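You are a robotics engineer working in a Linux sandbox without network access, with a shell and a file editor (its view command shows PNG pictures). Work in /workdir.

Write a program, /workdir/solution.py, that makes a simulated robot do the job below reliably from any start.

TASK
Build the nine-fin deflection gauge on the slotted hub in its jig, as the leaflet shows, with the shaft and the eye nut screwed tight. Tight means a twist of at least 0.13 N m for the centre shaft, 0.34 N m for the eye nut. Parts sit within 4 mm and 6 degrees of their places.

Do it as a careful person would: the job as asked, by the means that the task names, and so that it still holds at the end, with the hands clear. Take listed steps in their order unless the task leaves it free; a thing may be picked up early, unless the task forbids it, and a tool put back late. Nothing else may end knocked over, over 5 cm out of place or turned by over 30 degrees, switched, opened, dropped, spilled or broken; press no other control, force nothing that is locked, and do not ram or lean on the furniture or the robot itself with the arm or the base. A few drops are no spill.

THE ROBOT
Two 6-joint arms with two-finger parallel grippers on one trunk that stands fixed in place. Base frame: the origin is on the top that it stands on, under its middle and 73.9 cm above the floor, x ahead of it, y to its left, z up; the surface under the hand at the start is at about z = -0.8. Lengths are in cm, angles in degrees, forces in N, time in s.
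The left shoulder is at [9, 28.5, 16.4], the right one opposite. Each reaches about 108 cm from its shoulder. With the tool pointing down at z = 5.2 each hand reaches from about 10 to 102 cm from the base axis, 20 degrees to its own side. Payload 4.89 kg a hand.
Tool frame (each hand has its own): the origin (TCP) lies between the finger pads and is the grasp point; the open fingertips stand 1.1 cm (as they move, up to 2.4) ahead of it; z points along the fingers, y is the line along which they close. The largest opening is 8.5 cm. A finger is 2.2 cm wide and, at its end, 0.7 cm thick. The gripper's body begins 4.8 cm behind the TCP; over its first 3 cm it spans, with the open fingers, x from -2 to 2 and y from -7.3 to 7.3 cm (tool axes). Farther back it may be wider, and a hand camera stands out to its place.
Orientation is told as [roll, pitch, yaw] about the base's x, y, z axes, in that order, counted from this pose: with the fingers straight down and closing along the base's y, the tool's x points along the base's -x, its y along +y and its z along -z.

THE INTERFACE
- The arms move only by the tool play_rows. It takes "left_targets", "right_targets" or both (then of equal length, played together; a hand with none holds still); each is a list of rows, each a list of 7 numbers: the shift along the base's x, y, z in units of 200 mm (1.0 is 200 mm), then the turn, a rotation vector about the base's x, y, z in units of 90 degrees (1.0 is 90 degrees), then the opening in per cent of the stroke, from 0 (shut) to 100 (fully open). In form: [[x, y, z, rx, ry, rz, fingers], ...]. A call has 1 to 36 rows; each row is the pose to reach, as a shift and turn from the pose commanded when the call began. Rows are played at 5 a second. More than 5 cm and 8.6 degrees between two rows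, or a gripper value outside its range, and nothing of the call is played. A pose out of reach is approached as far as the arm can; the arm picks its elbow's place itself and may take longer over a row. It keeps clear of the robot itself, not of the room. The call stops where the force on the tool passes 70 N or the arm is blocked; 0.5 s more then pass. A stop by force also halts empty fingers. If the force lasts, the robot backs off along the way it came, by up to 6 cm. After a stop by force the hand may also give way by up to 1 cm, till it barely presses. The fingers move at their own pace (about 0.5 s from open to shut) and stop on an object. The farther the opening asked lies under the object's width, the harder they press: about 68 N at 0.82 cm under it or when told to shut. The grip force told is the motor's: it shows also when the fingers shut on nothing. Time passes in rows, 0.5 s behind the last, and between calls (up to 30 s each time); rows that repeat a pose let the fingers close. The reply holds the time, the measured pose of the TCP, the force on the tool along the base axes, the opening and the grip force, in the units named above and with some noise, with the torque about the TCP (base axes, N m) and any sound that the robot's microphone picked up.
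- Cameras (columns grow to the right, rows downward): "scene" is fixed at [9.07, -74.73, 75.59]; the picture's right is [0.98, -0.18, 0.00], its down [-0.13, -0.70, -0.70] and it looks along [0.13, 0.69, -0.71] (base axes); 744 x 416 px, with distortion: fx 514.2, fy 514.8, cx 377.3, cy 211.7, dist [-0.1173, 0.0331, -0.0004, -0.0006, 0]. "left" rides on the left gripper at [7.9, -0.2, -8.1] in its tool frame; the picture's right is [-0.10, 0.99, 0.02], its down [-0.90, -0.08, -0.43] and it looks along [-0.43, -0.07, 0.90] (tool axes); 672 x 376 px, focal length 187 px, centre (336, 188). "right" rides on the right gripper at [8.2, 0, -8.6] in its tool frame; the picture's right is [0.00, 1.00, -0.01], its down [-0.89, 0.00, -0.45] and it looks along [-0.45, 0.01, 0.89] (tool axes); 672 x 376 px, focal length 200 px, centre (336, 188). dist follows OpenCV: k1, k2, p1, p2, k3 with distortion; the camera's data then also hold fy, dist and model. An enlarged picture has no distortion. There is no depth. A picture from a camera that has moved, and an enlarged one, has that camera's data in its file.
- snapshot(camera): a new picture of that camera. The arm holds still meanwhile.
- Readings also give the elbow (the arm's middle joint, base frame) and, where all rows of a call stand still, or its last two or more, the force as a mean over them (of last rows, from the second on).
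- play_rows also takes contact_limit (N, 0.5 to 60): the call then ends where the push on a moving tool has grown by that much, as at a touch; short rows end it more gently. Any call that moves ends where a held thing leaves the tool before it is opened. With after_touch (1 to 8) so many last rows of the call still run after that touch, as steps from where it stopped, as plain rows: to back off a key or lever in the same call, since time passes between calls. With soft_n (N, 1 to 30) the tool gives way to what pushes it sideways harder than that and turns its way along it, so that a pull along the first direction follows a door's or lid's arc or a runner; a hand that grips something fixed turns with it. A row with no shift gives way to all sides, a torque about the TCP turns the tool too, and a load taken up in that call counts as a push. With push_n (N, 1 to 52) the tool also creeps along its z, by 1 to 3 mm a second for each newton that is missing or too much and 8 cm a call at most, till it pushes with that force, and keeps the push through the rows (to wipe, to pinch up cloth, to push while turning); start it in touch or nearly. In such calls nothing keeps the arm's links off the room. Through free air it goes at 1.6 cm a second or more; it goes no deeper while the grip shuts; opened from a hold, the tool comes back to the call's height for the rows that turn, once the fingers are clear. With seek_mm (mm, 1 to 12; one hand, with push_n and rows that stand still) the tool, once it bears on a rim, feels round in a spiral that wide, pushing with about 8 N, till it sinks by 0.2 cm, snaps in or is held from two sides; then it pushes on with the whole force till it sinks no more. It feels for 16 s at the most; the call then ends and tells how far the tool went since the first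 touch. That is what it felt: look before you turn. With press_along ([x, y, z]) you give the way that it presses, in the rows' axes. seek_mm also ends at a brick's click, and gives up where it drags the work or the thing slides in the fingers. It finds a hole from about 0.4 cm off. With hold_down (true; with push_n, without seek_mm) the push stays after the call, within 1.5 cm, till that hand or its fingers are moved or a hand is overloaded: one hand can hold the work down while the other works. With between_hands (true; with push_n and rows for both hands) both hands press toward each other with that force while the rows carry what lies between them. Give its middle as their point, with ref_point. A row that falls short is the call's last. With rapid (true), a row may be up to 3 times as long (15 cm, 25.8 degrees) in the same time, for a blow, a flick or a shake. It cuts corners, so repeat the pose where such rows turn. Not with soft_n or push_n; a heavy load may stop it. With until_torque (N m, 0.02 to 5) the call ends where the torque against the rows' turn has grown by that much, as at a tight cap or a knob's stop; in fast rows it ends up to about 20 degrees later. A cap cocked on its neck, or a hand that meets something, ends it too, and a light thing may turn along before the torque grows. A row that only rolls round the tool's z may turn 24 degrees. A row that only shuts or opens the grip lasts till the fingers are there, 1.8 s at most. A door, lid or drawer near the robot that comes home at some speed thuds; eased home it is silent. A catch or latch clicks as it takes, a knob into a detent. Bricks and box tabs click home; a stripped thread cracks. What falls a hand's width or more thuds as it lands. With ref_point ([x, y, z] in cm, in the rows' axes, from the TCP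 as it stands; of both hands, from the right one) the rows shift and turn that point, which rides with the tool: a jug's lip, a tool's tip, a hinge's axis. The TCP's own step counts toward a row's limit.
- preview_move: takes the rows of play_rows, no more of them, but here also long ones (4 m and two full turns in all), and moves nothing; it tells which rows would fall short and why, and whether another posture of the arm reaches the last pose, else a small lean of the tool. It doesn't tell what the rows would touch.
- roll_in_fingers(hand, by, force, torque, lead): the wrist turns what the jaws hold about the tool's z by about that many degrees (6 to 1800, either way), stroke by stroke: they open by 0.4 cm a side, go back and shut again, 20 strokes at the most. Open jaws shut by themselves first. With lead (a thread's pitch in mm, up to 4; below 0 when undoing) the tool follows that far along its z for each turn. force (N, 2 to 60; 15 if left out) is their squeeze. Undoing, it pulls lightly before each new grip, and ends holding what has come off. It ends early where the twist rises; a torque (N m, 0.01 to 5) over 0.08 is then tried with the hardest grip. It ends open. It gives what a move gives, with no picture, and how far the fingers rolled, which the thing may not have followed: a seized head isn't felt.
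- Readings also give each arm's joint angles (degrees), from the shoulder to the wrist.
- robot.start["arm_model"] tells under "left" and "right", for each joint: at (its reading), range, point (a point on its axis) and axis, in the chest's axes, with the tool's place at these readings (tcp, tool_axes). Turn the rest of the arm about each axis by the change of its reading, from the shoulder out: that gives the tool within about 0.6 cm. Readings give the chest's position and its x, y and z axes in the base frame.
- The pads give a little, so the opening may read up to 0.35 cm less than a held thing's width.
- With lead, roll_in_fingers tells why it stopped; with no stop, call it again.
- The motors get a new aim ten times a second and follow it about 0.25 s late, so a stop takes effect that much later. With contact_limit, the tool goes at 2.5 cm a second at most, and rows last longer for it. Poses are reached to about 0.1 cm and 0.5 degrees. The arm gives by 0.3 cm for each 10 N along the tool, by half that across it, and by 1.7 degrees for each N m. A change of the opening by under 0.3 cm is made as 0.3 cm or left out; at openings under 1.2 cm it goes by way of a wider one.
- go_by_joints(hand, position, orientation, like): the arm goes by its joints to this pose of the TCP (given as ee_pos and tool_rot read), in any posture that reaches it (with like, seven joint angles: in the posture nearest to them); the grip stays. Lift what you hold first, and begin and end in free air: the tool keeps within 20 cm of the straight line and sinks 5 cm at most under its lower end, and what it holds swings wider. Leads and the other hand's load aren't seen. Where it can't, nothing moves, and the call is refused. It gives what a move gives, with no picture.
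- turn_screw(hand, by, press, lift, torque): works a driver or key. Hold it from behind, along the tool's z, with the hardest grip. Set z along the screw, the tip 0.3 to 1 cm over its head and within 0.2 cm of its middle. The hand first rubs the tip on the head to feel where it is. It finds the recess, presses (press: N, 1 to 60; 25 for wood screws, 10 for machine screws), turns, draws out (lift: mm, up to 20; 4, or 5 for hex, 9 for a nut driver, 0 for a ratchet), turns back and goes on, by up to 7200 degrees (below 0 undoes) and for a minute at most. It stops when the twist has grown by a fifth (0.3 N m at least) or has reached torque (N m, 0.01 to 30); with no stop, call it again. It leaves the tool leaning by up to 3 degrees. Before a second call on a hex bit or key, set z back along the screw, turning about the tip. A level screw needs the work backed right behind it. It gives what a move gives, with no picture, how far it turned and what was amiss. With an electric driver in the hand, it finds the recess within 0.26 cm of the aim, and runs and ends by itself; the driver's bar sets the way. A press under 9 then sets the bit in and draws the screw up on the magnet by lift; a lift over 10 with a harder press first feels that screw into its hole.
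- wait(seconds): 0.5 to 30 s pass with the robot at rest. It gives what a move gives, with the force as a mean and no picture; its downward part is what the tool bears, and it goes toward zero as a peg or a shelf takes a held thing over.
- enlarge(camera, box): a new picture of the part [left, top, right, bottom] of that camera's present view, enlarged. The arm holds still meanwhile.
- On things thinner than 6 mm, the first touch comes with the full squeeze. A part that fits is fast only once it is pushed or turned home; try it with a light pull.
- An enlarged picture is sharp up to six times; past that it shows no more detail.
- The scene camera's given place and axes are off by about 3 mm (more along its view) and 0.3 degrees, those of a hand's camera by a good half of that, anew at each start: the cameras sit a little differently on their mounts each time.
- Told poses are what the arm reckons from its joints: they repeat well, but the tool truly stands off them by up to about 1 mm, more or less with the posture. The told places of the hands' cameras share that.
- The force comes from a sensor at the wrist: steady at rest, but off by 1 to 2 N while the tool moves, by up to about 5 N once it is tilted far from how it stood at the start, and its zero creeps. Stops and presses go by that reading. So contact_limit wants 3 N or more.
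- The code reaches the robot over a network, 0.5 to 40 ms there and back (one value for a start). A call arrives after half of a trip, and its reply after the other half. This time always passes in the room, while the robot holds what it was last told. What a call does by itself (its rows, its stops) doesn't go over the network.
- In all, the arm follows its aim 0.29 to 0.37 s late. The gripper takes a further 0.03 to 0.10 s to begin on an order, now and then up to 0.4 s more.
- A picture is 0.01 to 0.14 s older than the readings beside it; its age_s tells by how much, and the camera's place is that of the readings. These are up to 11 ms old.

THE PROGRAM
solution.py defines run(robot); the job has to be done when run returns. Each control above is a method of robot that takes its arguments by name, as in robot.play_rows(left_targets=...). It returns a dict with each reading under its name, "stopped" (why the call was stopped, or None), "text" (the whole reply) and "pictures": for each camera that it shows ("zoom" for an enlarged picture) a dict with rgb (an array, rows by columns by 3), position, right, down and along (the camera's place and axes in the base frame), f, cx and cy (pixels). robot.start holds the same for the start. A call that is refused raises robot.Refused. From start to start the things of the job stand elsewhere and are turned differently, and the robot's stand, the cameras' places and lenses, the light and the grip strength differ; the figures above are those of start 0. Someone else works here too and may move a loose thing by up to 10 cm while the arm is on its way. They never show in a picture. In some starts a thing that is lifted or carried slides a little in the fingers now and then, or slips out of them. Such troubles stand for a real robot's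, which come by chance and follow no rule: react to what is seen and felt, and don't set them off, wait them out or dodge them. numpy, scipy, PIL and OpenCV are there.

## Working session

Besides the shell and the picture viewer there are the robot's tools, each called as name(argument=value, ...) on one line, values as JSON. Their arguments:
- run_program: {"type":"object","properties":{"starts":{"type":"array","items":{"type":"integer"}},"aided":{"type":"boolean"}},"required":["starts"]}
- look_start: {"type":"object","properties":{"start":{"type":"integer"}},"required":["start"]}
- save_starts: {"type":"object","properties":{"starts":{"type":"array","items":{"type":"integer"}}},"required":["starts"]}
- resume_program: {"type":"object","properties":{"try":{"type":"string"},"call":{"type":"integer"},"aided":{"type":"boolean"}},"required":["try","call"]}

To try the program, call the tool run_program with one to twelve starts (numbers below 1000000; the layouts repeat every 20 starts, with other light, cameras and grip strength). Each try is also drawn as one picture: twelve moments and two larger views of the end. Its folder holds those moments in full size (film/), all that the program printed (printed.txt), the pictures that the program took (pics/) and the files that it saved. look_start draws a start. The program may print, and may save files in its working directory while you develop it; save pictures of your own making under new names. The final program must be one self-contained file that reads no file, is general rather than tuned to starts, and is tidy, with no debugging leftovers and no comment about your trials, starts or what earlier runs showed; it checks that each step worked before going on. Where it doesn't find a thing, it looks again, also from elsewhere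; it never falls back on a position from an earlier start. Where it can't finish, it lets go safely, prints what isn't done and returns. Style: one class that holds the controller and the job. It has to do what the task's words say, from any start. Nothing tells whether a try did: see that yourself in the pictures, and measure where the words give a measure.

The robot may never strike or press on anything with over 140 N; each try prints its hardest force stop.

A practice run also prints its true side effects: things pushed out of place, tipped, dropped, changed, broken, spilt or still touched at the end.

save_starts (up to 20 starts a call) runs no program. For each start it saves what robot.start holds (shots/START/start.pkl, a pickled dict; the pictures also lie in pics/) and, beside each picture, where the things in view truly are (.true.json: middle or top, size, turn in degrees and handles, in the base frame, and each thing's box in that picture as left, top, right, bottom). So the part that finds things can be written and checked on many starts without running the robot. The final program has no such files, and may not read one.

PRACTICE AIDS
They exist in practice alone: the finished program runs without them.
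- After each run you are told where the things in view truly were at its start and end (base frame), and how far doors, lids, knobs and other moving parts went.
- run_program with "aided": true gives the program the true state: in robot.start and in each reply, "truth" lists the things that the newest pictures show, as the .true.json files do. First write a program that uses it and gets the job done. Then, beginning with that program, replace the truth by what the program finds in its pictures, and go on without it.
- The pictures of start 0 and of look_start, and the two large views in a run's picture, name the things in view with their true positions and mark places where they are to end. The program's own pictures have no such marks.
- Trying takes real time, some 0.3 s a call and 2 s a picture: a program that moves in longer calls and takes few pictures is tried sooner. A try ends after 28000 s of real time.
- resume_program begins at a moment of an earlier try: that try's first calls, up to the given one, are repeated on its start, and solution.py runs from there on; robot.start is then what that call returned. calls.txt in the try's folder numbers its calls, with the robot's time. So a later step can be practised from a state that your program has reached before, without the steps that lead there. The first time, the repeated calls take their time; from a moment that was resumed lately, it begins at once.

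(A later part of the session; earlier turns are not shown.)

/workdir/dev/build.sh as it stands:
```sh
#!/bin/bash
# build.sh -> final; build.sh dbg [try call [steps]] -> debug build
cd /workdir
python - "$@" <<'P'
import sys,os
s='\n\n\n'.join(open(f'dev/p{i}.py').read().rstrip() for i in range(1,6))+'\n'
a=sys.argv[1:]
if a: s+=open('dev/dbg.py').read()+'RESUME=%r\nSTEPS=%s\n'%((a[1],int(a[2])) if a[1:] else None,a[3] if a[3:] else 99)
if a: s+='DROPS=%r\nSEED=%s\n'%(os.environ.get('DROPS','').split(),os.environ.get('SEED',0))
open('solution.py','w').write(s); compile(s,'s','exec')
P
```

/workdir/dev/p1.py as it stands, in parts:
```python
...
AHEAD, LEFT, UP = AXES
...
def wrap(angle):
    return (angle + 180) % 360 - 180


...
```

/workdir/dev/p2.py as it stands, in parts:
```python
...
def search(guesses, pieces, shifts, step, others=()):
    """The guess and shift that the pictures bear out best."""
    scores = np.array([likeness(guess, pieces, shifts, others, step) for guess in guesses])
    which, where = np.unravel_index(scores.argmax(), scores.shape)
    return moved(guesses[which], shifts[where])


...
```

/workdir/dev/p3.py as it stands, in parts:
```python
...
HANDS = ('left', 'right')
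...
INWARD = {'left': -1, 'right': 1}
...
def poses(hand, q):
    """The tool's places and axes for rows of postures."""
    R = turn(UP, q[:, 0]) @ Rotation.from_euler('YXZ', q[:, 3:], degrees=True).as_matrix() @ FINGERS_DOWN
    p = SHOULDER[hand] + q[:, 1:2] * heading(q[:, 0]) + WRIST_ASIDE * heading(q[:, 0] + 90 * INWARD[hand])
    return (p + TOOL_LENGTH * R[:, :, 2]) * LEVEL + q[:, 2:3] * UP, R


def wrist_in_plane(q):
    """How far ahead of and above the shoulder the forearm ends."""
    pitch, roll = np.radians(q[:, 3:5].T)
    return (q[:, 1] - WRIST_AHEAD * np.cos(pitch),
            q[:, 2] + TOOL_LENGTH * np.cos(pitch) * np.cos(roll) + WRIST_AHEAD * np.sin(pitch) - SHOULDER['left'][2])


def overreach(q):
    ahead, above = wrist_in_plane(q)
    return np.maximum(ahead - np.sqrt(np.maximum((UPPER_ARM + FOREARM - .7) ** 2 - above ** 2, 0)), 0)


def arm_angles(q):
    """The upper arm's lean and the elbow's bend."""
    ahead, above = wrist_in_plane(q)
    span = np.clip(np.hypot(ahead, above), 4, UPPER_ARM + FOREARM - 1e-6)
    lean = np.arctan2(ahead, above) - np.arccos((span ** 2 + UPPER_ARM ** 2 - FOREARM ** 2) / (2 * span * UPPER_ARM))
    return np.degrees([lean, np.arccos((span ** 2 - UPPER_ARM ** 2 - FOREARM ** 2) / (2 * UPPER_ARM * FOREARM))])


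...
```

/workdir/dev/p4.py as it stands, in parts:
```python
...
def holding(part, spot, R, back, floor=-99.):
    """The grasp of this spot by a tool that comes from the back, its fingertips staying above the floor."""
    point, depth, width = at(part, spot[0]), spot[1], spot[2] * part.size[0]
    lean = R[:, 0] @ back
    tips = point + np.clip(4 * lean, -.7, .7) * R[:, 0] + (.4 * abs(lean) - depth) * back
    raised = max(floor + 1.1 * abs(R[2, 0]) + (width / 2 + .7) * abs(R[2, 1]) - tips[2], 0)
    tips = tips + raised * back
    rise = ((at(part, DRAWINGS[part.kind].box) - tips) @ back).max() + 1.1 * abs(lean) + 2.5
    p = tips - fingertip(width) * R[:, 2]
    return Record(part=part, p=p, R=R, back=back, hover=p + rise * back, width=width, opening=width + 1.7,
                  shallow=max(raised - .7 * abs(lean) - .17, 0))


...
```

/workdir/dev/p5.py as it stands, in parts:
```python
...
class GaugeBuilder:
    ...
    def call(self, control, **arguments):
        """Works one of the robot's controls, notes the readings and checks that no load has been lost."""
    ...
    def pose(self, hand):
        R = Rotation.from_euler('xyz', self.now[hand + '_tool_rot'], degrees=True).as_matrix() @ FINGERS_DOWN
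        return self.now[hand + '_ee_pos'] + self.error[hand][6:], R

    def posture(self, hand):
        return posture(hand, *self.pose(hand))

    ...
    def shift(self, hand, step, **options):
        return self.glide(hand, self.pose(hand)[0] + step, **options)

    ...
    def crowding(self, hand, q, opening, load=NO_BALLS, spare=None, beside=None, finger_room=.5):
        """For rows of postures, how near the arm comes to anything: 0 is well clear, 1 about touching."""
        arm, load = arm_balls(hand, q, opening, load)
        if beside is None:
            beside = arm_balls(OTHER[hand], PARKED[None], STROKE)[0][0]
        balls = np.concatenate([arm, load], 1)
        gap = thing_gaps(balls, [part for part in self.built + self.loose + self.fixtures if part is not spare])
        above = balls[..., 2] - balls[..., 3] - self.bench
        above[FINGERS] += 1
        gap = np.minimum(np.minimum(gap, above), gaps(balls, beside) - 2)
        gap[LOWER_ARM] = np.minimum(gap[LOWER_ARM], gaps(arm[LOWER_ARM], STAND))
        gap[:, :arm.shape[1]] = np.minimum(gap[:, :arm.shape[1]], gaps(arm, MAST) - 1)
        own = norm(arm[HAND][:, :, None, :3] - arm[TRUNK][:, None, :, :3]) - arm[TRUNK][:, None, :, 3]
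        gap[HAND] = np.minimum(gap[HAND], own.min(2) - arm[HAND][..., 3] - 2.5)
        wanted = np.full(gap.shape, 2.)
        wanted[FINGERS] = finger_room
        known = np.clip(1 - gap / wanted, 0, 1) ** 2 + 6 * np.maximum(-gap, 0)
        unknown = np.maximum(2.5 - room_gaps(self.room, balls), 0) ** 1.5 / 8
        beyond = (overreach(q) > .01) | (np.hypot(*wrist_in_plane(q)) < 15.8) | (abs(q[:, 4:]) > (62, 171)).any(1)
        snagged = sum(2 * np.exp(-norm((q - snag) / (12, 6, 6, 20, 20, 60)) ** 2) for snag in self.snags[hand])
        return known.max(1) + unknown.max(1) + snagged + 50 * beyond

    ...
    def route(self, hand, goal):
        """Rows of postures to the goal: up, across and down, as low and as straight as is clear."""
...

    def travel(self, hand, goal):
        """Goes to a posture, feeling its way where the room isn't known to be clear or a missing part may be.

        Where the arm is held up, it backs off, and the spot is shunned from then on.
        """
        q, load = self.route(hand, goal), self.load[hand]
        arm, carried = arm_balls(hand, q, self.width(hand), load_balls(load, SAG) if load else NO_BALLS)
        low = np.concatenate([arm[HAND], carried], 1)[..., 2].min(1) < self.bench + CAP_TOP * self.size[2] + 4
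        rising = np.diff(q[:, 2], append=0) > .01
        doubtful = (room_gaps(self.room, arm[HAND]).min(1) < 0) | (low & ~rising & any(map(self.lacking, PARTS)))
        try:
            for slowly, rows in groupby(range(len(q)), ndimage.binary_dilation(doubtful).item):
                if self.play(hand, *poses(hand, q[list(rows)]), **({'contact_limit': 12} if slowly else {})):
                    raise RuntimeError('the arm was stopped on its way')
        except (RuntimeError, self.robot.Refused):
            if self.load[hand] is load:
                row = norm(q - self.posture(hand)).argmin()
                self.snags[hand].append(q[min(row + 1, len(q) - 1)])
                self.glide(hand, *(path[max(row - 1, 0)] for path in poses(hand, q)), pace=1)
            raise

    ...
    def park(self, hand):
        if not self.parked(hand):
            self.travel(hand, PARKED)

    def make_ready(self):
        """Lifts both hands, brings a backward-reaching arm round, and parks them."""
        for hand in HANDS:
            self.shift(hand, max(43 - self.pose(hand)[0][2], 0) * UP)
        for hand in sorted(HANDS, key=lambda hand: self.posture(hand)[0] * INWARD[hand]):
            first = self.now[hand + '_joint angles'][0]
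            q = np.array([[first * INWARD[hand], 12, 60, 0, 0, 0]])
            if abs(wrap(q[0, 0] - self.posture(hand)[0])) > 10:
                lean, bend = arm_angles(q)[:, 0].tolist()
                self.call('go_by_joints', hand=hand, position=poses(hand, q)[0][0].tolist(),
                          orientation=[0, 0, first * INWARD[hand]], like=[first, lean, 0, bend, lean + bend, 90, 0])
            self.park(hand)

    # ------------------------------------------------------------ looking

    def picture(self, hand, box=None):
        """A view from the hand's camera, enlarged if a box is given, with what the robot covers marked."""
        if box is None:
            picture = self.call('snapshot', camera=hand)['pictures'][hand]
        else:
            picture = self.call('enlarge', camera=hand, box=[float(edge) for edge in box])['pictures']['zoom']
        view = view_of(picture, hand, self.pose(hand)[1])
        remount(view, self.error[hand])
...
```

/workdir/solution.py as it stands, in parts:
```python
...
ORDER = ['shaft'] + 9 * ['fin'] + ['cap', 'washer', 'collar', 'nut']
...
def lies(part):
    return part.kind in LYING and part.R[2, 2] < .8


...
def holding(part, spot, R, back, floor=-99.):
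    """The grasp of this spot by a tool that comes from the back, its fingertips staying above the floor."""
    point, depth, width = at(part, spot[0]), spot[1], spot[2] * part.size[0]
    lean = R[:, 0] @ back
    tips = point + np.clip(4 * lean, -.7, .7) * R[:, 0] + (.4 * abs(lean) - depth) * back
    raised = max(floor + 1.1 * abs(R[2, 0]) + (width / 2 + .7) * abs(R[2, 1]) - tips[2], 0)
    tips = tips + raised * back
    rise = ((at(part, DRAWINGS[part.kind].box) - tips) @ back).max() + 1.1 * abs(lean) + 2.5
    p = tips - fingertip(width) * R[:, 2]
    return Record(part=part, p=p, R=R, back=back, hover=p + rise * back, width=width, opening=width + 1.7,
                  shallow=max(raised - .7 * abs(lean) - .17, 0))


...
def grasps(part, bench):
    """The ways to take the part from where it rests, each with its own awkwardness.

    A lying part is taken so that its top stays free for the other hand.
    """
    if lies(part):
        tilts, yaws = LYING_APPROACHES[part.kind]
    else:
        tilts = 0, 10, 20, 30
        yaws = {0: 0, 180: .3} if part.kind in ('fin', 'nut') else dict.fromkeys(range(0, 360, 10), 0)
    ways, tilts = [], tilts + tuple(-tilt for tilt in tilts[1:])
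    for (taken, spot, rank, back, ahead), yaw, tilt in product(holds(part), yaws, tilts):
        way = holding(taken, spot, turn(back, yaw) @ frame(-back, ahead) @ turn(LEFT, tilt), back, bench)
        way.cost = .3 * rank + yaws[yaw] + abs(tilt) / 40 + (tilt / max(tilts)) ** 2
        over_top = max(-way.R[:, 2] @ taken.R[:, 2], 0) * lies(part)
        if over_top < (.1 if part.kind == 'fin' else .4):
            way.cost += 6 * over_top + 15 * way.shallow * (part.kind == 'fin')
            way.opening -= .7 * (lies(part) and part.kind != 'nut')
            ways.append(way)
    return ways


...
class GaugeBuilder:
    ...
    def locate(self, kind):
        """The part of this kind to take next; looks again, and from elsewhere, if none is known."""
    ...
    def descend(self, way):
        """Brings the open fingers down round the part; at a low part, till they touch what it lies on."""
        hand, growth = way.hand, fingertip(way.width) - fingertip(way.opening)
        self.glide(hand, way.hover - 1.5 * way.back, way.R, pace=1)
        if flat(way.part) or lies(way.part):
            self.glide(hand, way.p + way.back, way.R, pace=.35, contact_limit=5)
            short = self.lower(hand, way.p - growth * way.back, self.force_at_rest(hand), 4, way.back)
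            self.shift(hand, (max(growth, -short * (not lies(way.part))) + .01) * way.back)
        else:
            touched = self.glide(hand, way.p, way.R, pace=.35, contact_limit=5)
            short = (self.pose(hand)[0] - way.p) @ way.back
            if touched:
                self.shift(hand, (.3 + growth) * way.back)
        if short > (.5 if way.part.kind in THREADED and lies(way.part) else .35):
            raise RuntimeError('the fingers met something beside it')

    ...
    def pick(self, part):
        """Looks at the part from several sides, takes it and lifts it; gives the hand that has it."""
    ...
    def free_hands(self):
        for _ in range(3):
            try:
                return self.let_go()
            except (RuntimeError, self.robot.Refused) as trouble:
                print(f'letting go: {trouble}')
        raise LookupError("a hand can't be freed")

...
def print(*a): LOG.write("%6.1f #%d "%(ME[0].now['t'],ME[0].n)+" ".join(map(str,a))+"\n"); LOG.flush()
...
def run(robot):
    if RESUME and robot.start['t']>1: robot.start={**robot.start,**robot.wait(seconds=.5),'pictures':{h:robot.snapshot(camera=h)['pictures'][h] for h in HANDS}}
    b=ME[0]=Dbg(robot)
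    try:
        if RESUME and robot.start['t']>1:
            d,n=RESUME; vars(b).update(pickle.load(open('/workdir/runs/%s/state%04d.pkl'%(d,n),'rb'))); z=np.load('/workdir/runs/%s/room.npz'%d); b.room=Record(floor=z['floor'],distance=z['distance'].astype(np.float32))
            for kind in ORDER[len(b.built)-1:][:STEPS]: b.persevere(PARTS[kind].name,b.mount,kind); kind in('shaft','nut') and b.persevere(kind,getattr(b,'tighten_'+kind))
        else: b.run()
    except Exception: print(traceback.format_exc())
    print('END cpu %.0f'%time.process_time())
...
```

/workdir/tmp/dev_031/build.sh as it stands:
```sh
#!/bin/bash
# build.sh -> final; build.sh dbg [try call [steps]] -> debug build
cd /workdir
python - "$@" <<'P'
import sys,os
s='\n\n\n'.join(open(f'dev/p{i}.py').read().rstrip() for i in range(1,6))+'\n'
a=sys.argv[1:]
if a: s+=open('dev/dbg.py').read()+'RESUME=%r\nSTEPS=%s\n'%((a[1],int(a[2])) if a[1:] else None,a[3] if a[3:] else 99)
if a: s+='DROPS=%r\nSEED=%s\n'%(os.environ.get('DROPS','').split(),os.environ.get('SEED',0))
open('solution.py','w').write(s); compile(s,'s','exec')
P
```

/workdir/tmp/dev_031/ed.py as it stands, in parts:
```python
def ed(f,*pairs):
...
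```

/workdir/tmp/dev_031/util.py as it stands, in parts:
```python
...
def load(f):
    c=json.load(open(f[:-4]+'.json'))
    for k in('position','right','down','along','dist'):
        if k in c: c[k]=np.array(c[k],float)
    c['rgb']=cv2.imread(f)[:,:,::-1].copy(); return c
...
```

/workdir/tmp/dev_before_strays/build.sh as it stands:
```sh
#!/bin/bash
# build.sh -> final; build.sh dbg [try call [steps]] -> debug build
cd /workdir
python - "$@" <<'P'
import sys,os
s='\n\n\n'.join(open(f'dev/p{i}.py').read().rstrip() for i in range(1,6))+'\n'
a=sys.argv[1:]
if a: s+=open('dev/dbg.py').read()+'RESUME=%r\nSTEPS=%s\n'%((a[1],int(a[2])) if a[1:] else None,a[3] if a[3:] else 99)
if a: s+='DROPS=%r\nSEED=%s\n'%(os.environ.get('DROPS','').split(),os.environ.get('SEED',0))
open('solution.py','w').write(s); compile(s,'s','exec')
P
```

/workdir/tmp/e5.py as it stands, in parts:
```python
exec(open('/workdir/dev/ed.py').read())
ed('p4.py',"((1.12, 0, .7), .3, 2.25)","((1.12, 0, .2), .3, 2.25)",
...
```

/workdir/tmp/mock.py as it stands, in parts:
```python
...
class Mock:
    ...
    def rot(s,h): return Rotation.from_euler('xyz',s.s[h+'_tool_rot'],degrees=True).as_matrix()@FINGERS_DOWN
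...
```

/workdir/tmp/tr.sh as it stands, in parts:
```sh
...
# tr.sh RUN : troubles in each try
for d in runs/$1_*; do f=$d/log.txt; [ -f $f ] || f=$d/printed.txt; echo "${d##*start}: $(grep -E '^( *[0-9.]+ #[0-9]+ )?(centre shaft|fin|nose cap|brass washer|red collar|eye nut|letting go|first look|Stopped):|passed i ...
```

View /workdir/tmp/a.png

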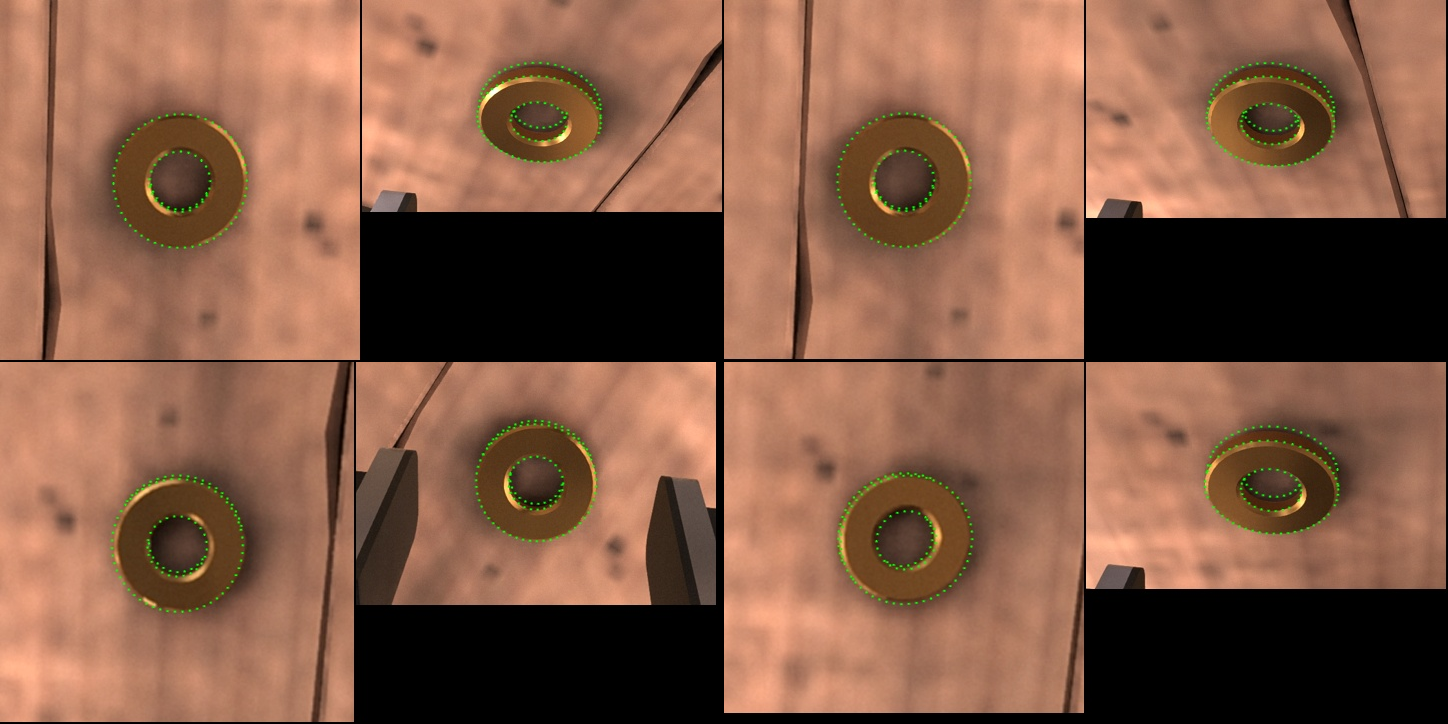

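```bash
cd /workdir && ls runs/032_start425/state* | tail -8 | tr '\n' ' ' && dev/build.sh dbg 032_start425 375 && python - <<'P'
s=open('/workdir/solution.py').read()
a="    tips = point + np.clip(4 * lean, -.7, .7) * R[:, 0] + (.4 * abs(lean) - depth) * back\n"
assert a in s
s=s.replace(a,"    aside = np.clip(6 * lean, -X[0], X[0])\n    tips = point + aside * R[:, 0] + ((1.1 - abs(aside)) * abs(lean) - depth) * back\n")
a="(not lies(way.part))) + .01)"; assert a in s
s=s.replace(a,"(not lies(way.part))) + X[1])")
a="        tilts = 0, 10, 20, 30\n"; assert a in s
s=s.replace("        over_top = max(","        way.cost += 9 * (abs(tilt) != X[2])\n        over_top = max(")
i=s.index("            for kind in ORDER[len(b.built)-1:]"); j=s.index("\n",i)
s=s[:i]+'''            b.kind='washer'
            for rep in range(6):
              for x in ((.7,.01,20),(.95,.01,20),(.95,-.04,20),(.7,-.04,20),(.95,-.04,30)):
                X[:]=x; b.tried_grasps=[]; b.phantoms=[]
                try: h=b.pick(b.locate('washer')); print('RESULT',x,'ok')
                except (RuntimeError,robot.Refused) as e: print('RESULT',x,e)
                b.free_hands()'''+s[j:]+"X=[.7,.01,20]\n"
open('/workdir/solution.py','w').write(s); compile(s,'s','exec')
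P
```

```text
runs/032_start425/state0374.pkl runs/032_start425/state0391.pkl runs/032_start425/state0419.pkl runs/032_start425/state0434.pkl runs/032_start425/state0435.pkl runs/032_start425/state0447.pkl runs/032_start425/state0481.pkl runs/032_start425/state0506.pkl 
```

```bash
cd /workdir && sed -i "s/RESUME=('032_start425', 375)/RESUME=('032_start425', 374)/" solution.py && tail -6 solution.py
```

```text
    print('END cpu %.0f'%time.process_time())
RESUME=('032_start425', 374)
STEPS=99
DROPS=[]
SEED=0
X=[.7,.01,20]
```

resume_program(try="032_start425", call=374)

```text
start 425: the program ran to its end; ended at 1950 s after 671 calls; force stops 0; side effects: none; picture: runs/033_start425/film.png
truly, at the start (base frame, cm): gauge fin middle [37.5, -38.8, 7.2], turned -4.0 degrees; gauge fin middle [37.8, -35.0, 7.2], turned -4.0 degrees; gauge fin middle [38.0, -31.2, 7.2], turned -4.0 degrees; gauge fin middle [38.3, -27.4, 7.2], turned -4.0 degrees; gauge fin middle [38.6, -23.5, 7.2], turned -4.0 degrees; gauge fin middle [19.2, -33.2, 7.2], turned -153.0 degrees; gauge fin middle [21.0, -36.7, 7.2], turned -153.0 degrees; gauge fin middle [22.7, -40.1, 7.2], turned -153.0 degrees; gauge fin middle [24.4, -43.5, 7.2], turned -153.0 degrees; nose cap middle [18.9, 12.3, 1.7], turned 95.0 degrees; brass washer middle [4.0, -25.8, 0.0], turned 125.0 degrees; red collar middle [45.3, -39.5, 0.2], turned 48.0 degrees; centre shaft middle [47.9, 2.1, 8.8], turned -87.0 degrees; eye nut middle [13.2, -18.4, 0.7], turned -83.0 degrees; bar code scanner middle [55.8, 18.1, 8.2], turned -79.0 degrees; parts board middle [45.6, 7.6, 1.0], turned 112.0 degrees
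truly, at the end (base frame, cm): gauge fin middle [32.4, -8.6, 10.7], turned -19.0 degrees; gauge fin middle [24.2, -7.2, 10.7], turned -179.0 degrees; gauge fin middle [30.6, -10.8, 10.7], turned -59.0 degrees; gauge fin middle [25.3, -10.0, 10.7], turned -140.0 degrees; gauge fin middle [27.8, -11.4, 10.7], turned -100.0 degrees; nose cap middle [28.5, -7.2, 17.8], turned 76.0 degrees; brass washer middle [8.0, -17.7, 0.0], turned 123.0 degrees; red collar middle [45.3, -39.5, 0.2], turned 48.0 degrees; centre shaft middle [28.5, -7.2, 14.3], turned -56.0 degrees; eye nut middle [13.2, -18.4, 0.7], turned -83.0 degrees; slotted hub middle [28.5, -7.2, 4.3], turned -89.0 degrees; fin holder middle [23.0, -37.8, 1.0], turned -63.0 degrees; fin holder middle [36.8, -31.1, 1.0], turned 86.0 degrees
truly, parts that move: alcohol spray trigger turns from 0 (shut) to 20 (open) degrees: -0 at the start, -0 to -0 on the way, -0 at the end
```

```bash
cd /workdir && cat > tmp/w2.py <<'P'
import re,sys,collections
R=collections.defaultdict(list); sh=lo=''
for l in open(sys.argv[1]):
    if m:=re.search(r'lower short (\S+)',l): lo=m[1]
    if m:=re.search(r'shut (\S+) of \S+ \[.*, (\S+)\]',l): sh='%s/%s/%s'%(lo,m[1],m[2])
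    if m:=re.search(r'RESULT (\(.*?\)) (.*)',l): R[m[1]].append(sh+':'+m[2][:12]); sh=''
for k in R: print(k,'  '.join(R[k]))
P
python tmp/w2.py runs/033_start425/log.txt; tail -5 runs/033_start425/log.txt | cut -c1-150
```

```text
(0.7, 0.01, 20) -0.04/3.04/0.9:ok  :it isn't whe  -0.04/3.04/2.0:ok  -0.05/3.04/2.4:ok  -0.02/3.04/2.9:ok  -0.03/3.04/1.8:ok
(0.95, 0.01, 20) -0.02/3.04/1.5:ok  -0.03/3.04/2.2:ok  -0.01/3.04/1.9:ok  -0.04/3.04/1.9:ok  -0.04/3.04/2.8:ok  -0.03/3.04/2.2:ok
(0.95, -0.04, 20) -0.05/3.04/4.3:ok  -0.03/3.04/5.8:ok  -0.02/3.04/2.4:ok  -0.04/3.04/2.2:ok  -0.05/3.04/2.3:ok  -0.05/3.04/2.4:ok
(0.7, -0.04, 20) -0.03/3.04/1.2:ok  -0.07/3.04/5.8:ok  -0.03/3.04/2.2:ok  -0.05/3.04/2.8:ok  -0.05/3.04/2.3:ok  -0.05/3.04/1.8:ok
(0.95, -0.04, 30) -0.02/3.04/2.0:ok  -0.01/3.04/3.1:ok  -0.02/3.04/2.9:ok  -0.01/3.04/3.2:ok  -0.02/3.04/3.4:ok  -0.01/3.04/2.1:ok
1933.5 #1031   lower short -0.01 push [0.1 0.  0.5]
1935.7 #1033   shut 3.04 of 3.08 [-0.5, 0.9, 2.1] 32.0
1937.2 #1034 RESULT (0.95, -0.04, 30) ok
1948.0 #1040   lower short 0.00 push [-0.7 -0.4  0.6]
1950.5 #1042 END cpu 44
```

```bash
cd /workdir && sed -i "s/for rep in range(6)/for rep in range(3)/; s/((.7,.01,20),(.95,.01,20),(.95,-.04,20),(.7,-.04,20),(.95,-.04,30))/((.7,.1,20),(.95,.1,20),(.7,.17,20),(.95,.17,20),(.7,.24,20),(.95,.24,20),(.7,.08,30),(.95,.08,30),(.95,.17,10))/" solution.py && grep -c "(.7,.17,20)" solution.py
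```

```text
1
```

resume_program(try="032_start425", call=374)

```text
start 425: the program ran to its end; ended at 1078 s after 163 calls; force stops 0; side effects: none; picture: runs/034_start425/film.png
truly, at the start (base frame, cm): gauge fin middle [37.5, -38.8, 7.2], turned -4.0 degrees; gauge fin middle [37.8, -35.0, 7.2], turned -4.0 degrees; gauge fin middle [38.0, -31.2, 7.2], turned -4.0 degrees; gauge fin middle [38.3, -27.4, 7.2], turned -4.0 degrees; gauge fin middle [38.6, -23.5, 7.2], turned -4.0 degrees; gauge fin middle [19.2, -33.2, 7.2], turned -153.0 degrees; gauge fin middle [21.0, -36.7, 7.2], turned -153.0 degrees; gauge fin middle [22.7, -40.1, 7.2], turned -153.0 degrees; gauge fin middle [24.4, -43.5, 7.2], turned -153.0 degrees; nose cap middle [18.9, 12.3, 1.7], turned 95.0 degrees; brass washer middle [4.0, -25.8, 0.0], turned 125.0 degrees; red collar middle [45.3, -39.5, 0.2], turned 48.0 degrees; centre shaft middle [47.9, 2.1, 8.8], turned -87.0 degrees; eye nut middle [13.2, -18.4, 0.7], turned -83.0 degrees; bar code scanner middle [55.8, 18.1, 8.2], turned -79.0 degrees; parts board middle [45.6, 7.6, 1.0], turned 112.0 degrees
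truly, at the end (base frame, cm): gauge fin middle [24.2, -7.3, 10.7], turned -179.0 degrees; gauge fin middle [27.7, -3.0, 10.7], turned 101.0 degrees; gauge fin middle [25.2, -4.5, 10.7], turned 141.0 degrees; gauge fin middle [30.6, -10.8, 10.7], turned -59.0 degrees; gauge fin middle [25.3, -10.0, 10.7], turned -139.0 degrees; gauge fin middle [27.8, -11.4, 10.7], turned -100.0 degrees; gauge fin middle [32.5, -5.7, 10.7], turned 21.0 degrees; gauge fin middle [30.5, -3.5, 10.7], turned 61.0 degrees; nose cap middle [28.5, -7.2, 17.8], turned 76.0 degrees; brass washer middle [6.3, -30.7, 0.0], turned 135.0 degrees; red collar middle [45.3, -39.5, 0.2], turned 48.0 degrees; centre shaft middle [28.5, -7.2, 14.3], turned -56.0 degrees; eye nut middle [13.2, -18.4, 0.7], turned -83.0 degrees
truly, parts that move: alcohol spray trigger turns from 0 (shut) to 20 (open) degrees: -0 at the start, -0 to -0 on the way, -0 at the end
```

```bash
cd /workdir && python tmp/w2.py runs/034_start425/log.txt
```

```text
(0.7, 0.1, 20) -0.04/4.64/0.6:the fingers   :the arm didn  :the arm didn
(0.95, 0.1, 20) :it isn't whe  :the arm didn  :the arm didn
(0.7, 0.17, 20) -0.01/4.56/1.6:the fingers   :the arm didn  :the arm didn
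(0.95, 0.17, 20) :it isn't whe  :the arm didn  :the arm didn
(0.7, 0.24, 20) -0.03/4.56/1.8:the fingers   :the arm didn  :the arm didn
(0.95, 0.24, 20) :it isn't whe  :the arm didn  :the arm didn
(0.7, 0.08, 30) :the arm was   :the arm was   :the arm didn
(0.95, 0.08, 30) :the arm didn  :the arm didn  :the arm didn
(0.95, 0.17, 10) :the arm didn  :the arm didn  :the arm didn
```

```bash
cd /workdir && grep -vE "truth|stock size|slowly" runs/034_start425/log.txt | sed -E 's/^ *[0-9.]+ //; s/ +/ /g' | cut -c1-190 | sed -n '1,62p'
```

```text
#374 plan right cost 1.17 [ 69. 21. 2. 15. -13. -140.] cam -0.3
#377 measure 0.77 washer at [ 3.99 -25.69 -0.06] tilt 0.0 yaw 0
#377 plan right cost 1.07 [ 69. 21. 2. 15. -13. -140.] cam -0.3
#380 measure 0.74 washer at [ 4.01 -25.69 0.03] tilt 0.0 yaw 0
#386 lower short -0.04 push [-0.3 -0.2 0.9]
#389 shut 4.64 of 3.08 [-1.2, 0.7, 0.6] 0.0
#389 RESULT (0.7, 0.1, 20) the fingers didn't close on it
#390 plan right cost 1.08 [ 65. 21. 2. 17. -11. -147.] cam -0.2
#393 measure 0.16 washer at [ 5.18 -25.87 -0.03] tilt 0.0 yaw 0
#393 RESULT (0.95, 0.1, 20) it isn't where it seemed to be
#405 detect washer 1 -> 1 best left 0.70
#405 1.31 washer at [ 5.82 -26.49 -0.04] tilt 0.0 yaw 0
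#405 plan right cost 10.82 [ 66. 25. 2. 26. -16. 30.] cam 0.2
#407 measure 0.76 washer at [ 5.84 -26.5 -0.01] tilt 0.0 yaw 0
#407 plan right cost 10.82 [ 66. 25. 2. 26. -16. 30.] cam 0.2
#410 measure 0.72 washer at [ 5.75 -26.45 -0.07] tilt 0.0 yaw 0
#416 lower short -0.01 push [-0.5 -0.3 0.7]
#419 shut 4.56 of 3.08 [-2.0, 1.6, 1.6] 0.1
#419 RESULT (0.7, 0.17, 20) the fingers didn't close on it
#420 plan right cost 10.82 [ 70. 24. 2. 24. -19. 36.] cam 0.3
#422 measure 0.00 washer at [ 4.55 -26.45 -0.07] tilt 0.0 yaw 0
#422 RESULT (0.95, 0.17, 20) it isn't where it seemed to be
#434 detect washer 1 -> 1 best left 0.74
#434 1.24 washer at [ 5.99 -29.03 0.07] tilt 0.0 yaw 0
#434 plan right cost 11.11 [ 63. 22. 2. 25. -17. -147.] cam -0.2
#436 measure 0.73 washer at [ 5.9 -29.02 -0.05] tilt 0.0 yaw 0
#436 plan right cost 11.10 [ 64. 22. 2. 25. -17. -147.] cam -0.2
#438 measure 0.73 washer at [ 5.92 -29.02 0.01] tilt 0.0 yaw 0
#444 lower short -0.03 push [-0.4 0.1 0.6]
#447 shut 4.56 of 3.08 [-1.5, 1.8, 1.8] 0.1
#447 RESULT (0.7, 0.24, 20) the fingers didn't close on it
#448 plan right cost 11.49 [ 63. 21. 2. 25. -17. -147.] cam -0.2
#450 measure 0.21 washer at [ 6.15 -29.07 0.01] tilt 0.0 yaw 0
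#450 RESULT (0.95, 0.24, 20) it isn't where it seemed to be
#462 detect washer 1 -> 0 best left 0.73
#493 > play_rows ['the right forearm leant on something, up to 64 N', 'hardest press of base, trunk or arm so far: 42 N', 'stopped in row 11 (right hand): the arm was blocked (forearm on som
#494 > play_rows ['hardest press of base, trunk or arm so far: 42 N']
#494 RESULT (0.7, 0.08, 30) the arm was stopped on its way
#495 > play_rows ["right hand out of reach, approached as far as the arm can: row 9 (row 9: the arm would meet the robot's body; short by 1.1 cm and ", 'hardest press of base, trunk or arm s
#496 > play_rows ['hardest press of base, trunk or arm so far: 42 N']
#496 RESULT (0.95, 0.08, 30) the arm didn't get there
#497 > play_rows ['right hand out of reach, approached as far as the arm can: row 8 (row 8: joint 3 at its end (1 is at the shoulder); short by 1.5 c', 'hardest press of base, trunk or arm s
#498 > play_rows ['hardest press of base, trunk or arm so far: 42 N']
#498 RESULT (0.95, 0.17, 10) the arm didn't get there
#499 > play_rows ['right hand out of reach, approached as far as the arm can: row 2 (row 2: joint 3 at its end (1 is at the shoulder); short by 1.0 c', 'hardest press of base, trunk or arm s
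#500 > play_rows ['hardest press of base, trunk or arm so far: 42 N']
#500 RESULT (0.7, 0.1, 20) the arm didn't get there
#501 > play_rows ['right hand out of reach, approached as far as the arm can: row 2 (row 2: joint 3 at its end (1 is at the shoulder); short by 1.0 c', 'hardest press of base, trunk or arm s
#502 > play_rows ['hardest press of base, trunk or arm so far: 42 N']
#502 RESULT (0.95, 0.1, 20) the arm didn't get there
#503 > play_rows ["right hand out of reach, approached as far as the arm can: row 10 (row 10: the arm would meet the robot's body; short by 2.2 cm an", 'hardest press of base, trunk or arm s
#504 > play_rows ['hardest press of base, trunk or arm so far: 42 N']
#504 RESULT (0.7, 0.17, 20) the arm didn't get there
#505 > play_rows ['right hand out of reach, approached as far as the arm can: row 9 (row 9: joint 3 at its end (1 is at the shoulder); short by 1.1 c', 'hardest press of base, trunk or arm s
#506 > play_rows ['hardest press of base, trunk or arm so far: 42 N']
#506 RESULT (0.95, 0.17, 20) the arm didn't get there
#507 > play_rows ['right hand out of reach, approached as far as the arm can: row 2 (row 2: joint 3 at its end (1 is at the shoulder); short by 1.1 c', 'hardest press of base, trunk or arm s
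#508 > play_rows ['hardest press of base, trunk or arm so far: 42 N']
#508 RESULT (0.7, 0.24, 20) the arm didn't get there
#509 > play_rows ['right hand out of reach, approached as far as the arm can: row 2 (row 2: joint 3 at its end (1 is at the shoulder); short by 1.1 c', 'hardest press of base, trunk or arm s
#510 > play_rows ['hardest press of base, trunk or arm so far: 42 N']
#510 RESULT (0.95, 0.24, 20) the arm didn't get there
```

```bash
cd /workdir && sed -n '460,497p' runs/034_start425/calls.txt | grep -v enlarge | cut -c1-330; grep -E "#49[3-7] +>" runs/034_start425/log.txt | cut -c1-600; ls runs/034_start425/film runs/034_start425/*.pkl; ls runs/034_start425/pics | tail -4
```

```text
461 970.6 s play_rows
463 975.4 s play_rows
464 978.1 s play_rows
466 982.9 s play_rows
467 985.9 s play_rows
468 985.9 s snapshot
471 987.9 s play_rows
472 988.0 s snapshot
476 990.5 s play_rows
477 990.5 s snapshot
481 992.8 s play_rows
482 992.8 s snapshot
486 995.5 s play_rows
487 995.5 s snapshot
491 998.2 s play_rows
492 998.2 s snapshot
495 1001.5 s play_rows
496 1004.9 s play_rows
497 1006.6 s play_rows
1004.9 #493    > play_rows ['the right forearm leant on something, up to 64 N', 'hardest press of base, trunk or arm so far: 42 N', 'stopped in row 11 (right hand): the arm was blocked (forearm on something outside); the commanded pose is now the measured one']
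1006.6 #494    > play_rows ['hardest press of base, trunk or arm so far: 42 N']
1009.2 #495    > play_rows ["right hand out of reach, approached as far as the arm can: row 9 (row 9: the arm would meet the robot's body; short by 1.1 cm and ", 'hardest press of base, trunk or arm so far: 42 N']
1010.6 #496    > play_rows ['hardest press of base, trunk or arm so far: 42 N']
1013.0 #497    > play_rows ['right hand out of reach, approached as far as the arm can: row 8 (row 8: joint 3 at its end (1 is at the shoulder); short by 1.5 c', 'hardest press of base, trunk or arm so far: 42 N']
runs/034_start425/stock0405.pkl
runs/034_start425/stock0434.pkl
runs/034_start425/stock0462.pkl

runs/034_start425/film:
00_813s.png
01_858s.png
02_858s.png
03_904s.png
04_904s.png
05_955s.png
06_955s.png
07_1007s.png
08_1007s.png
09_1060s.png
10_1060s.png
11_1078s.png
540_zoom.json
540_zoom.png
541_zoom.json
541_zoom.png
```

View /workdir/runs/034_start425/film.png

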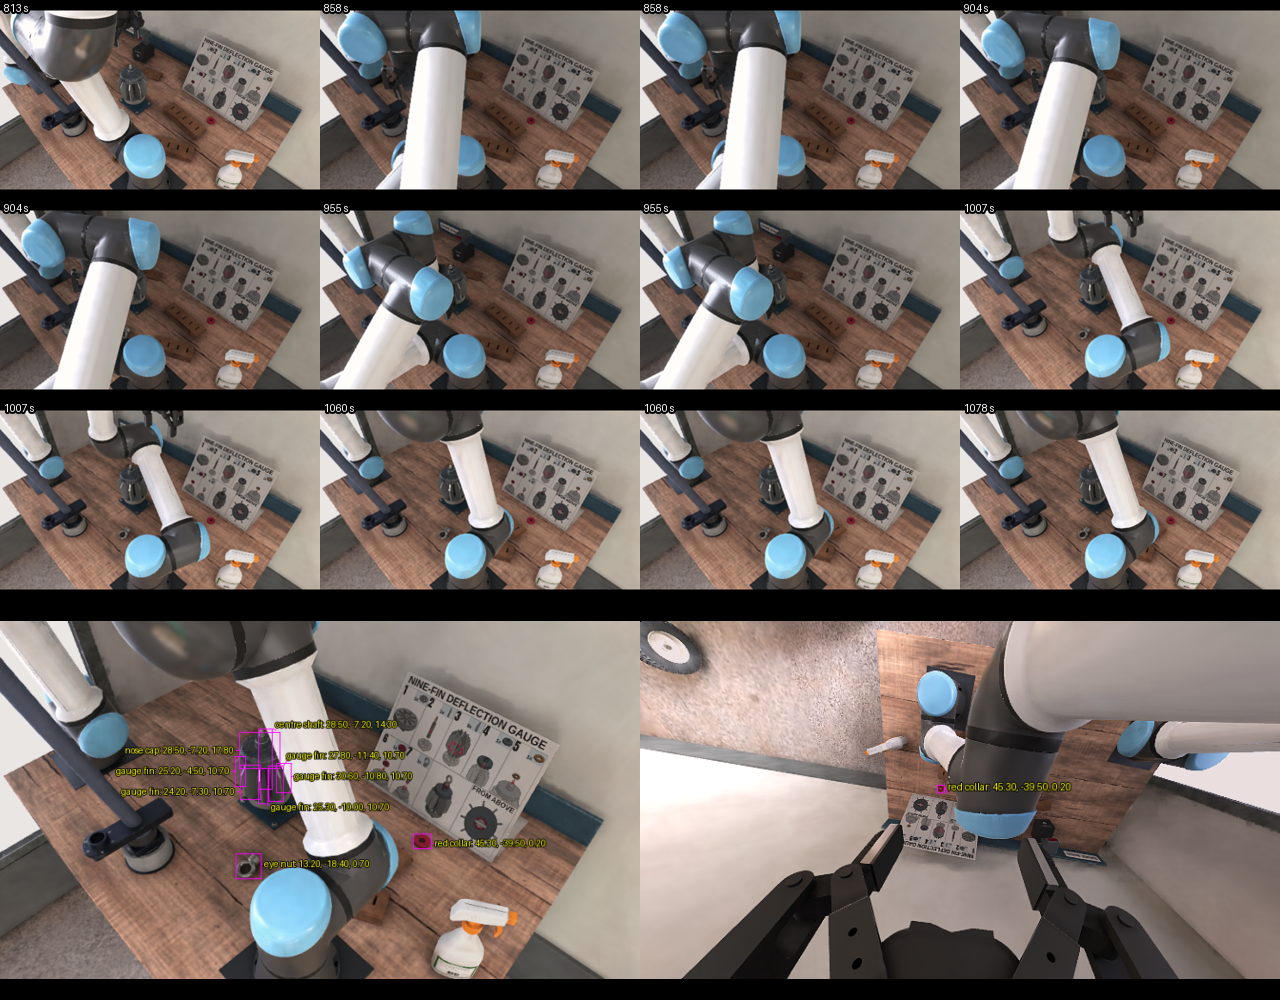

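```bash
cd /workdir && export OMP_NUM_THREADS=1 && cat > tmp/w3.py <<'P'
import glob,re,sys,pickle
exec('\n'.join(open(f'/workdir/dev/p{i}.py').read() for i in range(1,6)))
np.set_printoptions(precision=0,suppress=True,linewidth=200)
S=pickle.load(open('/workdir/runs/032_start425/state0374.pkl','rb'))
for n in (405,434,462):
    V,_,_=pickle.load(open(f'/workdir/runs/034_start425/stock0{n}.pkl','rb'))
    print(n,[ (v['hand'][0],posture(v['hand'],v['told_eye']-v['tool']@S['camera'][v['hand']].eye,v['tool'])[:3].round().tolist()) for v in V])
import json
# smallest stretch of any picture in recent runs
for d in sorted(glob.glob('/workdir/runs/03[12]_*')+glob.glob('/workdir/runs/028_*')):
    S=pickle.load(open(sorted(glob.glob(d+'/state*'))[0],'rb'))
    st=[float(m[2]) for l in open(d+'/log.txt') if (m:=re.search(r'(?:plan \w+ cost \S+|meeting| q) \[ *(\S+) +(\S+)',l))]
    print(d[-3:],min(st),end='; ')
P
python tmp/w3.py; cat tmp/mock.py | head -60
```

```text
405 [('r', [67.0, 27.0, 35.0]), ('r', [42.0, 9.0, 36.0]), ('r', [43.0, 9.0, 36.0]), ('r', [43.0, 9.0, 36.0]), ('r', [42.0, 9.0, 36.0])]
434 [('r', [30.0, 7.0, 36.0]), ('r', [30.0, 8.0, 36.0]), ('r', [32.0, 8.0, 36.0]), ('r', [31.0, 8.0, 36.0]), ('r', [31.0, 8.0, 36.0])]
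462 [('r', [7.0, 2.0, 36.0]), ('r', [10.0, 2.0, 36.0]), ('r', [7.0, 2.0, 36.0]), ('r', [9.0, 2.0, 36.0]), ('r', [11.0, 2.0, 36.0])]
170 21.0; 400 16.0; 401 22.0; 402 23.0; 403 28.0; 404 21.0; 405 18.0; 406 20.0; 407 23.0; 408 22.46; 409 17.0; 410 23.0; 411 30.0; 412 22.0; 413 20.0; 414 23.0; 415 18.0; 416 13.0; 417 26.0; 418 24.0; 419 32.0; 420 16.0; 421 21.0; 422 24.0; 423 28.0; 424 19.0; 425 17.0; 426 20.0; 427 23.0; 428 23.0; 429 17.0; exec(open('/workdir/dev/t.py').read())
cal=pickle.load(open('tmp/cal.pkl','rb'))
class Mock:
    class Refused(Exception): pass
    def __init__(s): s.start=pickle.load(open('shots/3/start.pkl','rb')); s.s=dict(s.start); s.s['stopped']=None; s.want=0; s.t=0; s.pics=0; s.calls=0
    def rot(s,h): return Rotation.from_euler('xyz',s.s[h+'_tool_rot'],degrees=True).as_matrix()@FINGERS_DOWN
    def play_rows(s,**k):
        h='left' if 'left_targets' in k else 'right'; r=np.array(k[h+'_targets']); assert 0<len(r)<=36; z=np.r_[np.zeros((1,7)),r]; T=Rotation.from_rotvec(z[:,3:6]*90,degrees=True)
        d=norm(np.diff(z[:,:3]*20,axis=0)).max(); a=np.degrees((T[1:]*T[:-1].inv()).magnitude()).max()
        assert d<=5 and (a<=8.6 or d<.1 and a<=24),(d,a)
        s.s[h+'_ee_pos']=(s.s[h+'_ee_pos']+r[-1,:3]*20).tolist(); s.s[h+'_tool_rot']=Rotation.from_matrix(T[-1].as_matrix()@s.rot(h)@FINGERS_DOWN).as_euler('xyz',degrees=True).tolist()
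        s.s[h+'_grip_width']=r[-1,6]*.085 or s.want; s.t+=len(r)*.2+.5; s.calls+=1
        if 'until_torque' in k: s.s[h+'_torque']=[0,0,s.s[h+'_torque'][2]*20+.004]
        return s.s
    def wait(s,seconds): s.t+=seconds; s.calls+=1; return s.s
    def roll_in_fingers(s,**k): return dict(s.s,stopped='rose to the torque asked')
    def pic(s,h):
        s.pics+=1; R=s.rot(h); A=R@b.camera[h].axes
        return dict(s.start['pictures'][h],position=s.s[h+'_ee_pos']+R@b.camera[h].eye,right=A[:,0],down=A[:,1],along=A[:,2])
    def snapshot(s,camera): return {'pictures':{camera:s.pic(camera)}}
    def enlarge(s,camera,box): return {'pictures':{'zoom':s.pic(camera)}}
def fit(part,*a,**k): return part
def search(g,*a,**k): return g[2 if len(g) in (14,22) else len(g)//2]
def likeness(*a,**k): return np.array([.9])
def find_fixtures(*a): return []
def stature(v,f,b): return f[0].size[2]
class G(GaugeBuilder):
    def shut_on(s,h,p,w): s.robot.want=w; return GaugeBuilder.shut_on(s,h,p,w)
    def find_hub(s):
        s.survey(); g,size,z0=facts(n); W=V(n,['wide'],err=cal[n])
        for v in W: v.wood=bare_wood(v,z0)
        s.bench=z0; s.size=size; s.overviews=W; hub=Record(**cal[n]['hubleft']); hub.size=size; s.built=[hub]
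        s.loose=[true_thing(k,t,size) for k in NAMES for t in g(NAMES[k])]; s.fixtures=[thing('rack',p.p,p.R,p.size) for p in s.loose if p.kind=='fin']; return []
for n in map(int,sys.argv[1:]):
    t0=time.time(); r=Mock(); b=G(r); b.run(); print(n,'sim %.0f'%r.t,r.calls,r.pics,'cpu %.0f'%(time.time()-t0))
```

```bash
cd /workdir && python - <<'P'
exec(open('/workdir/dev/ed.py').read())
ed('p4.py',
'''    lean = R[:, 0] @ back
    tips = point + np.clip(4 * lean, -.7, .7) * R[:, 0] + (.4 * abs(lean) - depth) * back
''','''    lean, farthest = R[:, 0] @ back, .95 if part.kind == 'washer' else .7
    aside = np.clip(4 * lean, -farthest, farthest)
    tips = point + aside * R[:, 0] + ((1.1 - abs(aside)) * abs(lean) - depth) * back
''',
'''    """The grasp of this spot by a tool that comes from the back, its fingertips staying above the floor."""
''','''    """The grasp of this spot by a tool that comes from the back, its fingertips staying above the floor.

    A leaning tool grips near the lower corner of its pads.
    """
''')
ed('p3.py',
'''def arm_angles(q):''','''def barred(q):
    """Which postures are out of reach, folded too tightly, or so near a singular one that the arm might flip."""
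    return ((overreach(q) > .01) | (np.hypot(*wrist_in_plane(q)) < 15.8) | (q[:, 1] < 8)
            | (abs(q[:, 4:]) > (62, 171)).any(1))


def arm_angles(q):''')
ed('p5.py',
('        beyond = (overreach','        snagged ='),'',
'50 * beyond','50 * barred(q)',
'(not lies(way.part))) + .01)','(not lies(way.part))) - .02)',
'''    def travel(self, hand, goal):
''','''    def lift_clear(self, hand):
        self.shift(hand, max(43 - self.pose(hand)[0][2], 0) * UP)

    def bring_round(self, hand):
        """Brings an arm that reaches backward over its shoulder into the posture that routes are planned for."""
        first = self.now[hand + '_joint angles'][0]
        q = np.array([[first * INWARD[hand], 12, 60, 0, 0, 0]])
        if abs(wrap(q[0, 0] - self.posture(hand)[0])) > 10:
            self.lift_clear(hand)
            lean, bend = arm_angles(q)[:, 0].tolist()
            self.call('go_by_joints', hand=hand, position=poses(hand, q)[0][0].tolist(),
                      orientation=[0, 0, first * INWARD[hand]], like=[first, lean, 0, bend, lean + bend, 90, 0])

    def travel(self, hand, goal):
''',
'''        q, load = self.route(hand, goal), self.load[hand]
''','''        self.bring_round(hand)
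        q, load = self.route(hand, goal), self.load[hand]
''',
('''        """Lifts both hands, brings a backward''','''
    # ------------------------------------------------------------ looking'''),
'''        """Lifts both hands and parks them, the one that is farther out of the way first."""
        for hand in HANDS:
            self.lift_clear(hand)
        for hand in sorted(HANDS, key=lambda hand: self.posture(hand)[0] * INWARD[hand]):
            self.park(hand)
''')
s=open('/workdir/tmp/mock.py').read()
if 'joint angles' not in s:
    s=s.replace("        if 'until_torque' in k:","        s.s[h+'_joint angles']=[posture(h,np.array(s.s[h+'_ee_pos']),s.rot(h))[0]*INWARD[h]]\n        if 'until_torque' in k:"); open('/workdir/tmp/mock.py','w').write(s)
P
export OMP_NUM_THREADS=1; timeout 500 python tmp/mock.py 100 2>&1 | sort | uniq -c | cut -c1-160; awk 'length>120 {print FILENAME":"FNR}' dev/p?.py; dev/build.sh dbg 032_start425 374; sed -n '463,467p;494,497p' runs/034_start425/calls.txt
```

```text
      1 100 sim 3024 1748 103 cpu 12
      1 Stopped: the eye nut failed 10 times. Not fitted or not tight: 1 eye nut.
     10 eye nut: it doesn't come tight
463 975.4 s play_rows
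464 978.1 s play_rows
465 978.2 s enlarge
466 982.9 s play_rows
467 985.9 s play_rows
494 998.3 s enlarge
495 1001.5 s play_rows
496 1004.9 s play_rows
497 1006.6 s play_rows
```

resume_program(try="034_start425", call=495)

```text
start 425: the program ran to its end; ended at 1335 s after 316 calls; force stops 0; side effects: none; picture: runs/035_start425/film.png
truly, at the start (base frame, cm): gauge fin middle [37.5, -38.8, 7.2], turned -4.0 degrees; gauge fin middle [37.8, -35.0, 7.2], turned -4.0 degrees; gauge fin middle [38.0, -31.2, 7.2], turned -4.0 degrees; gauge fin middle [38.3, -27.4, 7.2], turned -4.0 degrees; gauge fin middle [38.6, -23.5, 7.2], turned -4.0 degrees; gauge fin middle [19.2, -33.2, 7.2], turned -153.0 degrees; gauge fin middle [21.0, -36.7, 7.2], turned -153.0 degrees; gauge fin middle [22.7, -40.1, 7.2], turned -153.0 degrees; gauge fin middle [24.4, -43.5, 7.2], turned -153.0 degrees; nose cap middle [18.9, 12.3, 1.7], turned 95.0 degrees; brass washer middle [4.0, -25.8, 0.0], turned 125.0 degrees; red collar middle [45.3, -39.5, 0.2], turned 48.0 degrees; centre shaft middle [47.9, 2.1, 8.8], turned -87.0 degrees; eye nut middle [13.2, -18.4, 0.7], turned -83.0 degrees; bar code scanner middle [55.8, 18.1, 8.2], turned -79.0 degrees; parts board middle [45.6, 7.6, 1.0], turned 112.0 degrees
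truly, at the end (base frame, cm): gauge fin middle [32.5, -8.6, 10.7], turned -19.0 degrees; gauge fin middle [24.2, -7.2, 10.7], turned -179.0 degrees; gauge fin middle [27.7, -3.0, 10.7], turned 101.0 degrees; gauge fin middle [25.2, -4.4, 10.7], turned 141.0 degrees; gauge fin middle [30.6, -10.8, 10.7], turned -59.0 degrees; gauge fin middle [25.3, -10.0, 10.7], turned -139.0 degrees; gauge fin middle [27.8, -11.4, 10.7], turned -100.0 degrees; gauge fin middle [32.5, -5.6, 10.7], turned 21.0 degrees; gauge fin middle [30.6, -3.4, 10.7], turned 61.0 degrees; nose cap middle [28.5, -7.1, 17.8], turned 77.0 degrees; brass washer middle [6.3, -30.7, 0.0], turned 135.0 degrees; red collar middle [45.3, -39.5, 0.2], turned 48.0 degrees; centre shaft middle [28.5, -7.2, 14.3], turned -55.0 degrees; eye nut middle [13.2, -18.4, 0.7], turned -83.0 degrees; leaflet middle [59.8, -35.1, 12.4], turned -90.0 degrees; alcohol spray trigger middle [28.1, -64.6, 16.2], turned to -0.0 degrees (shut 0.0, open 20.0)
truly, parts that move: alcohol spray trigger turns from 0 (shut) to 20 (open) degrees: -0 at the start, -0 to -0 on the way, -0 at the end
```

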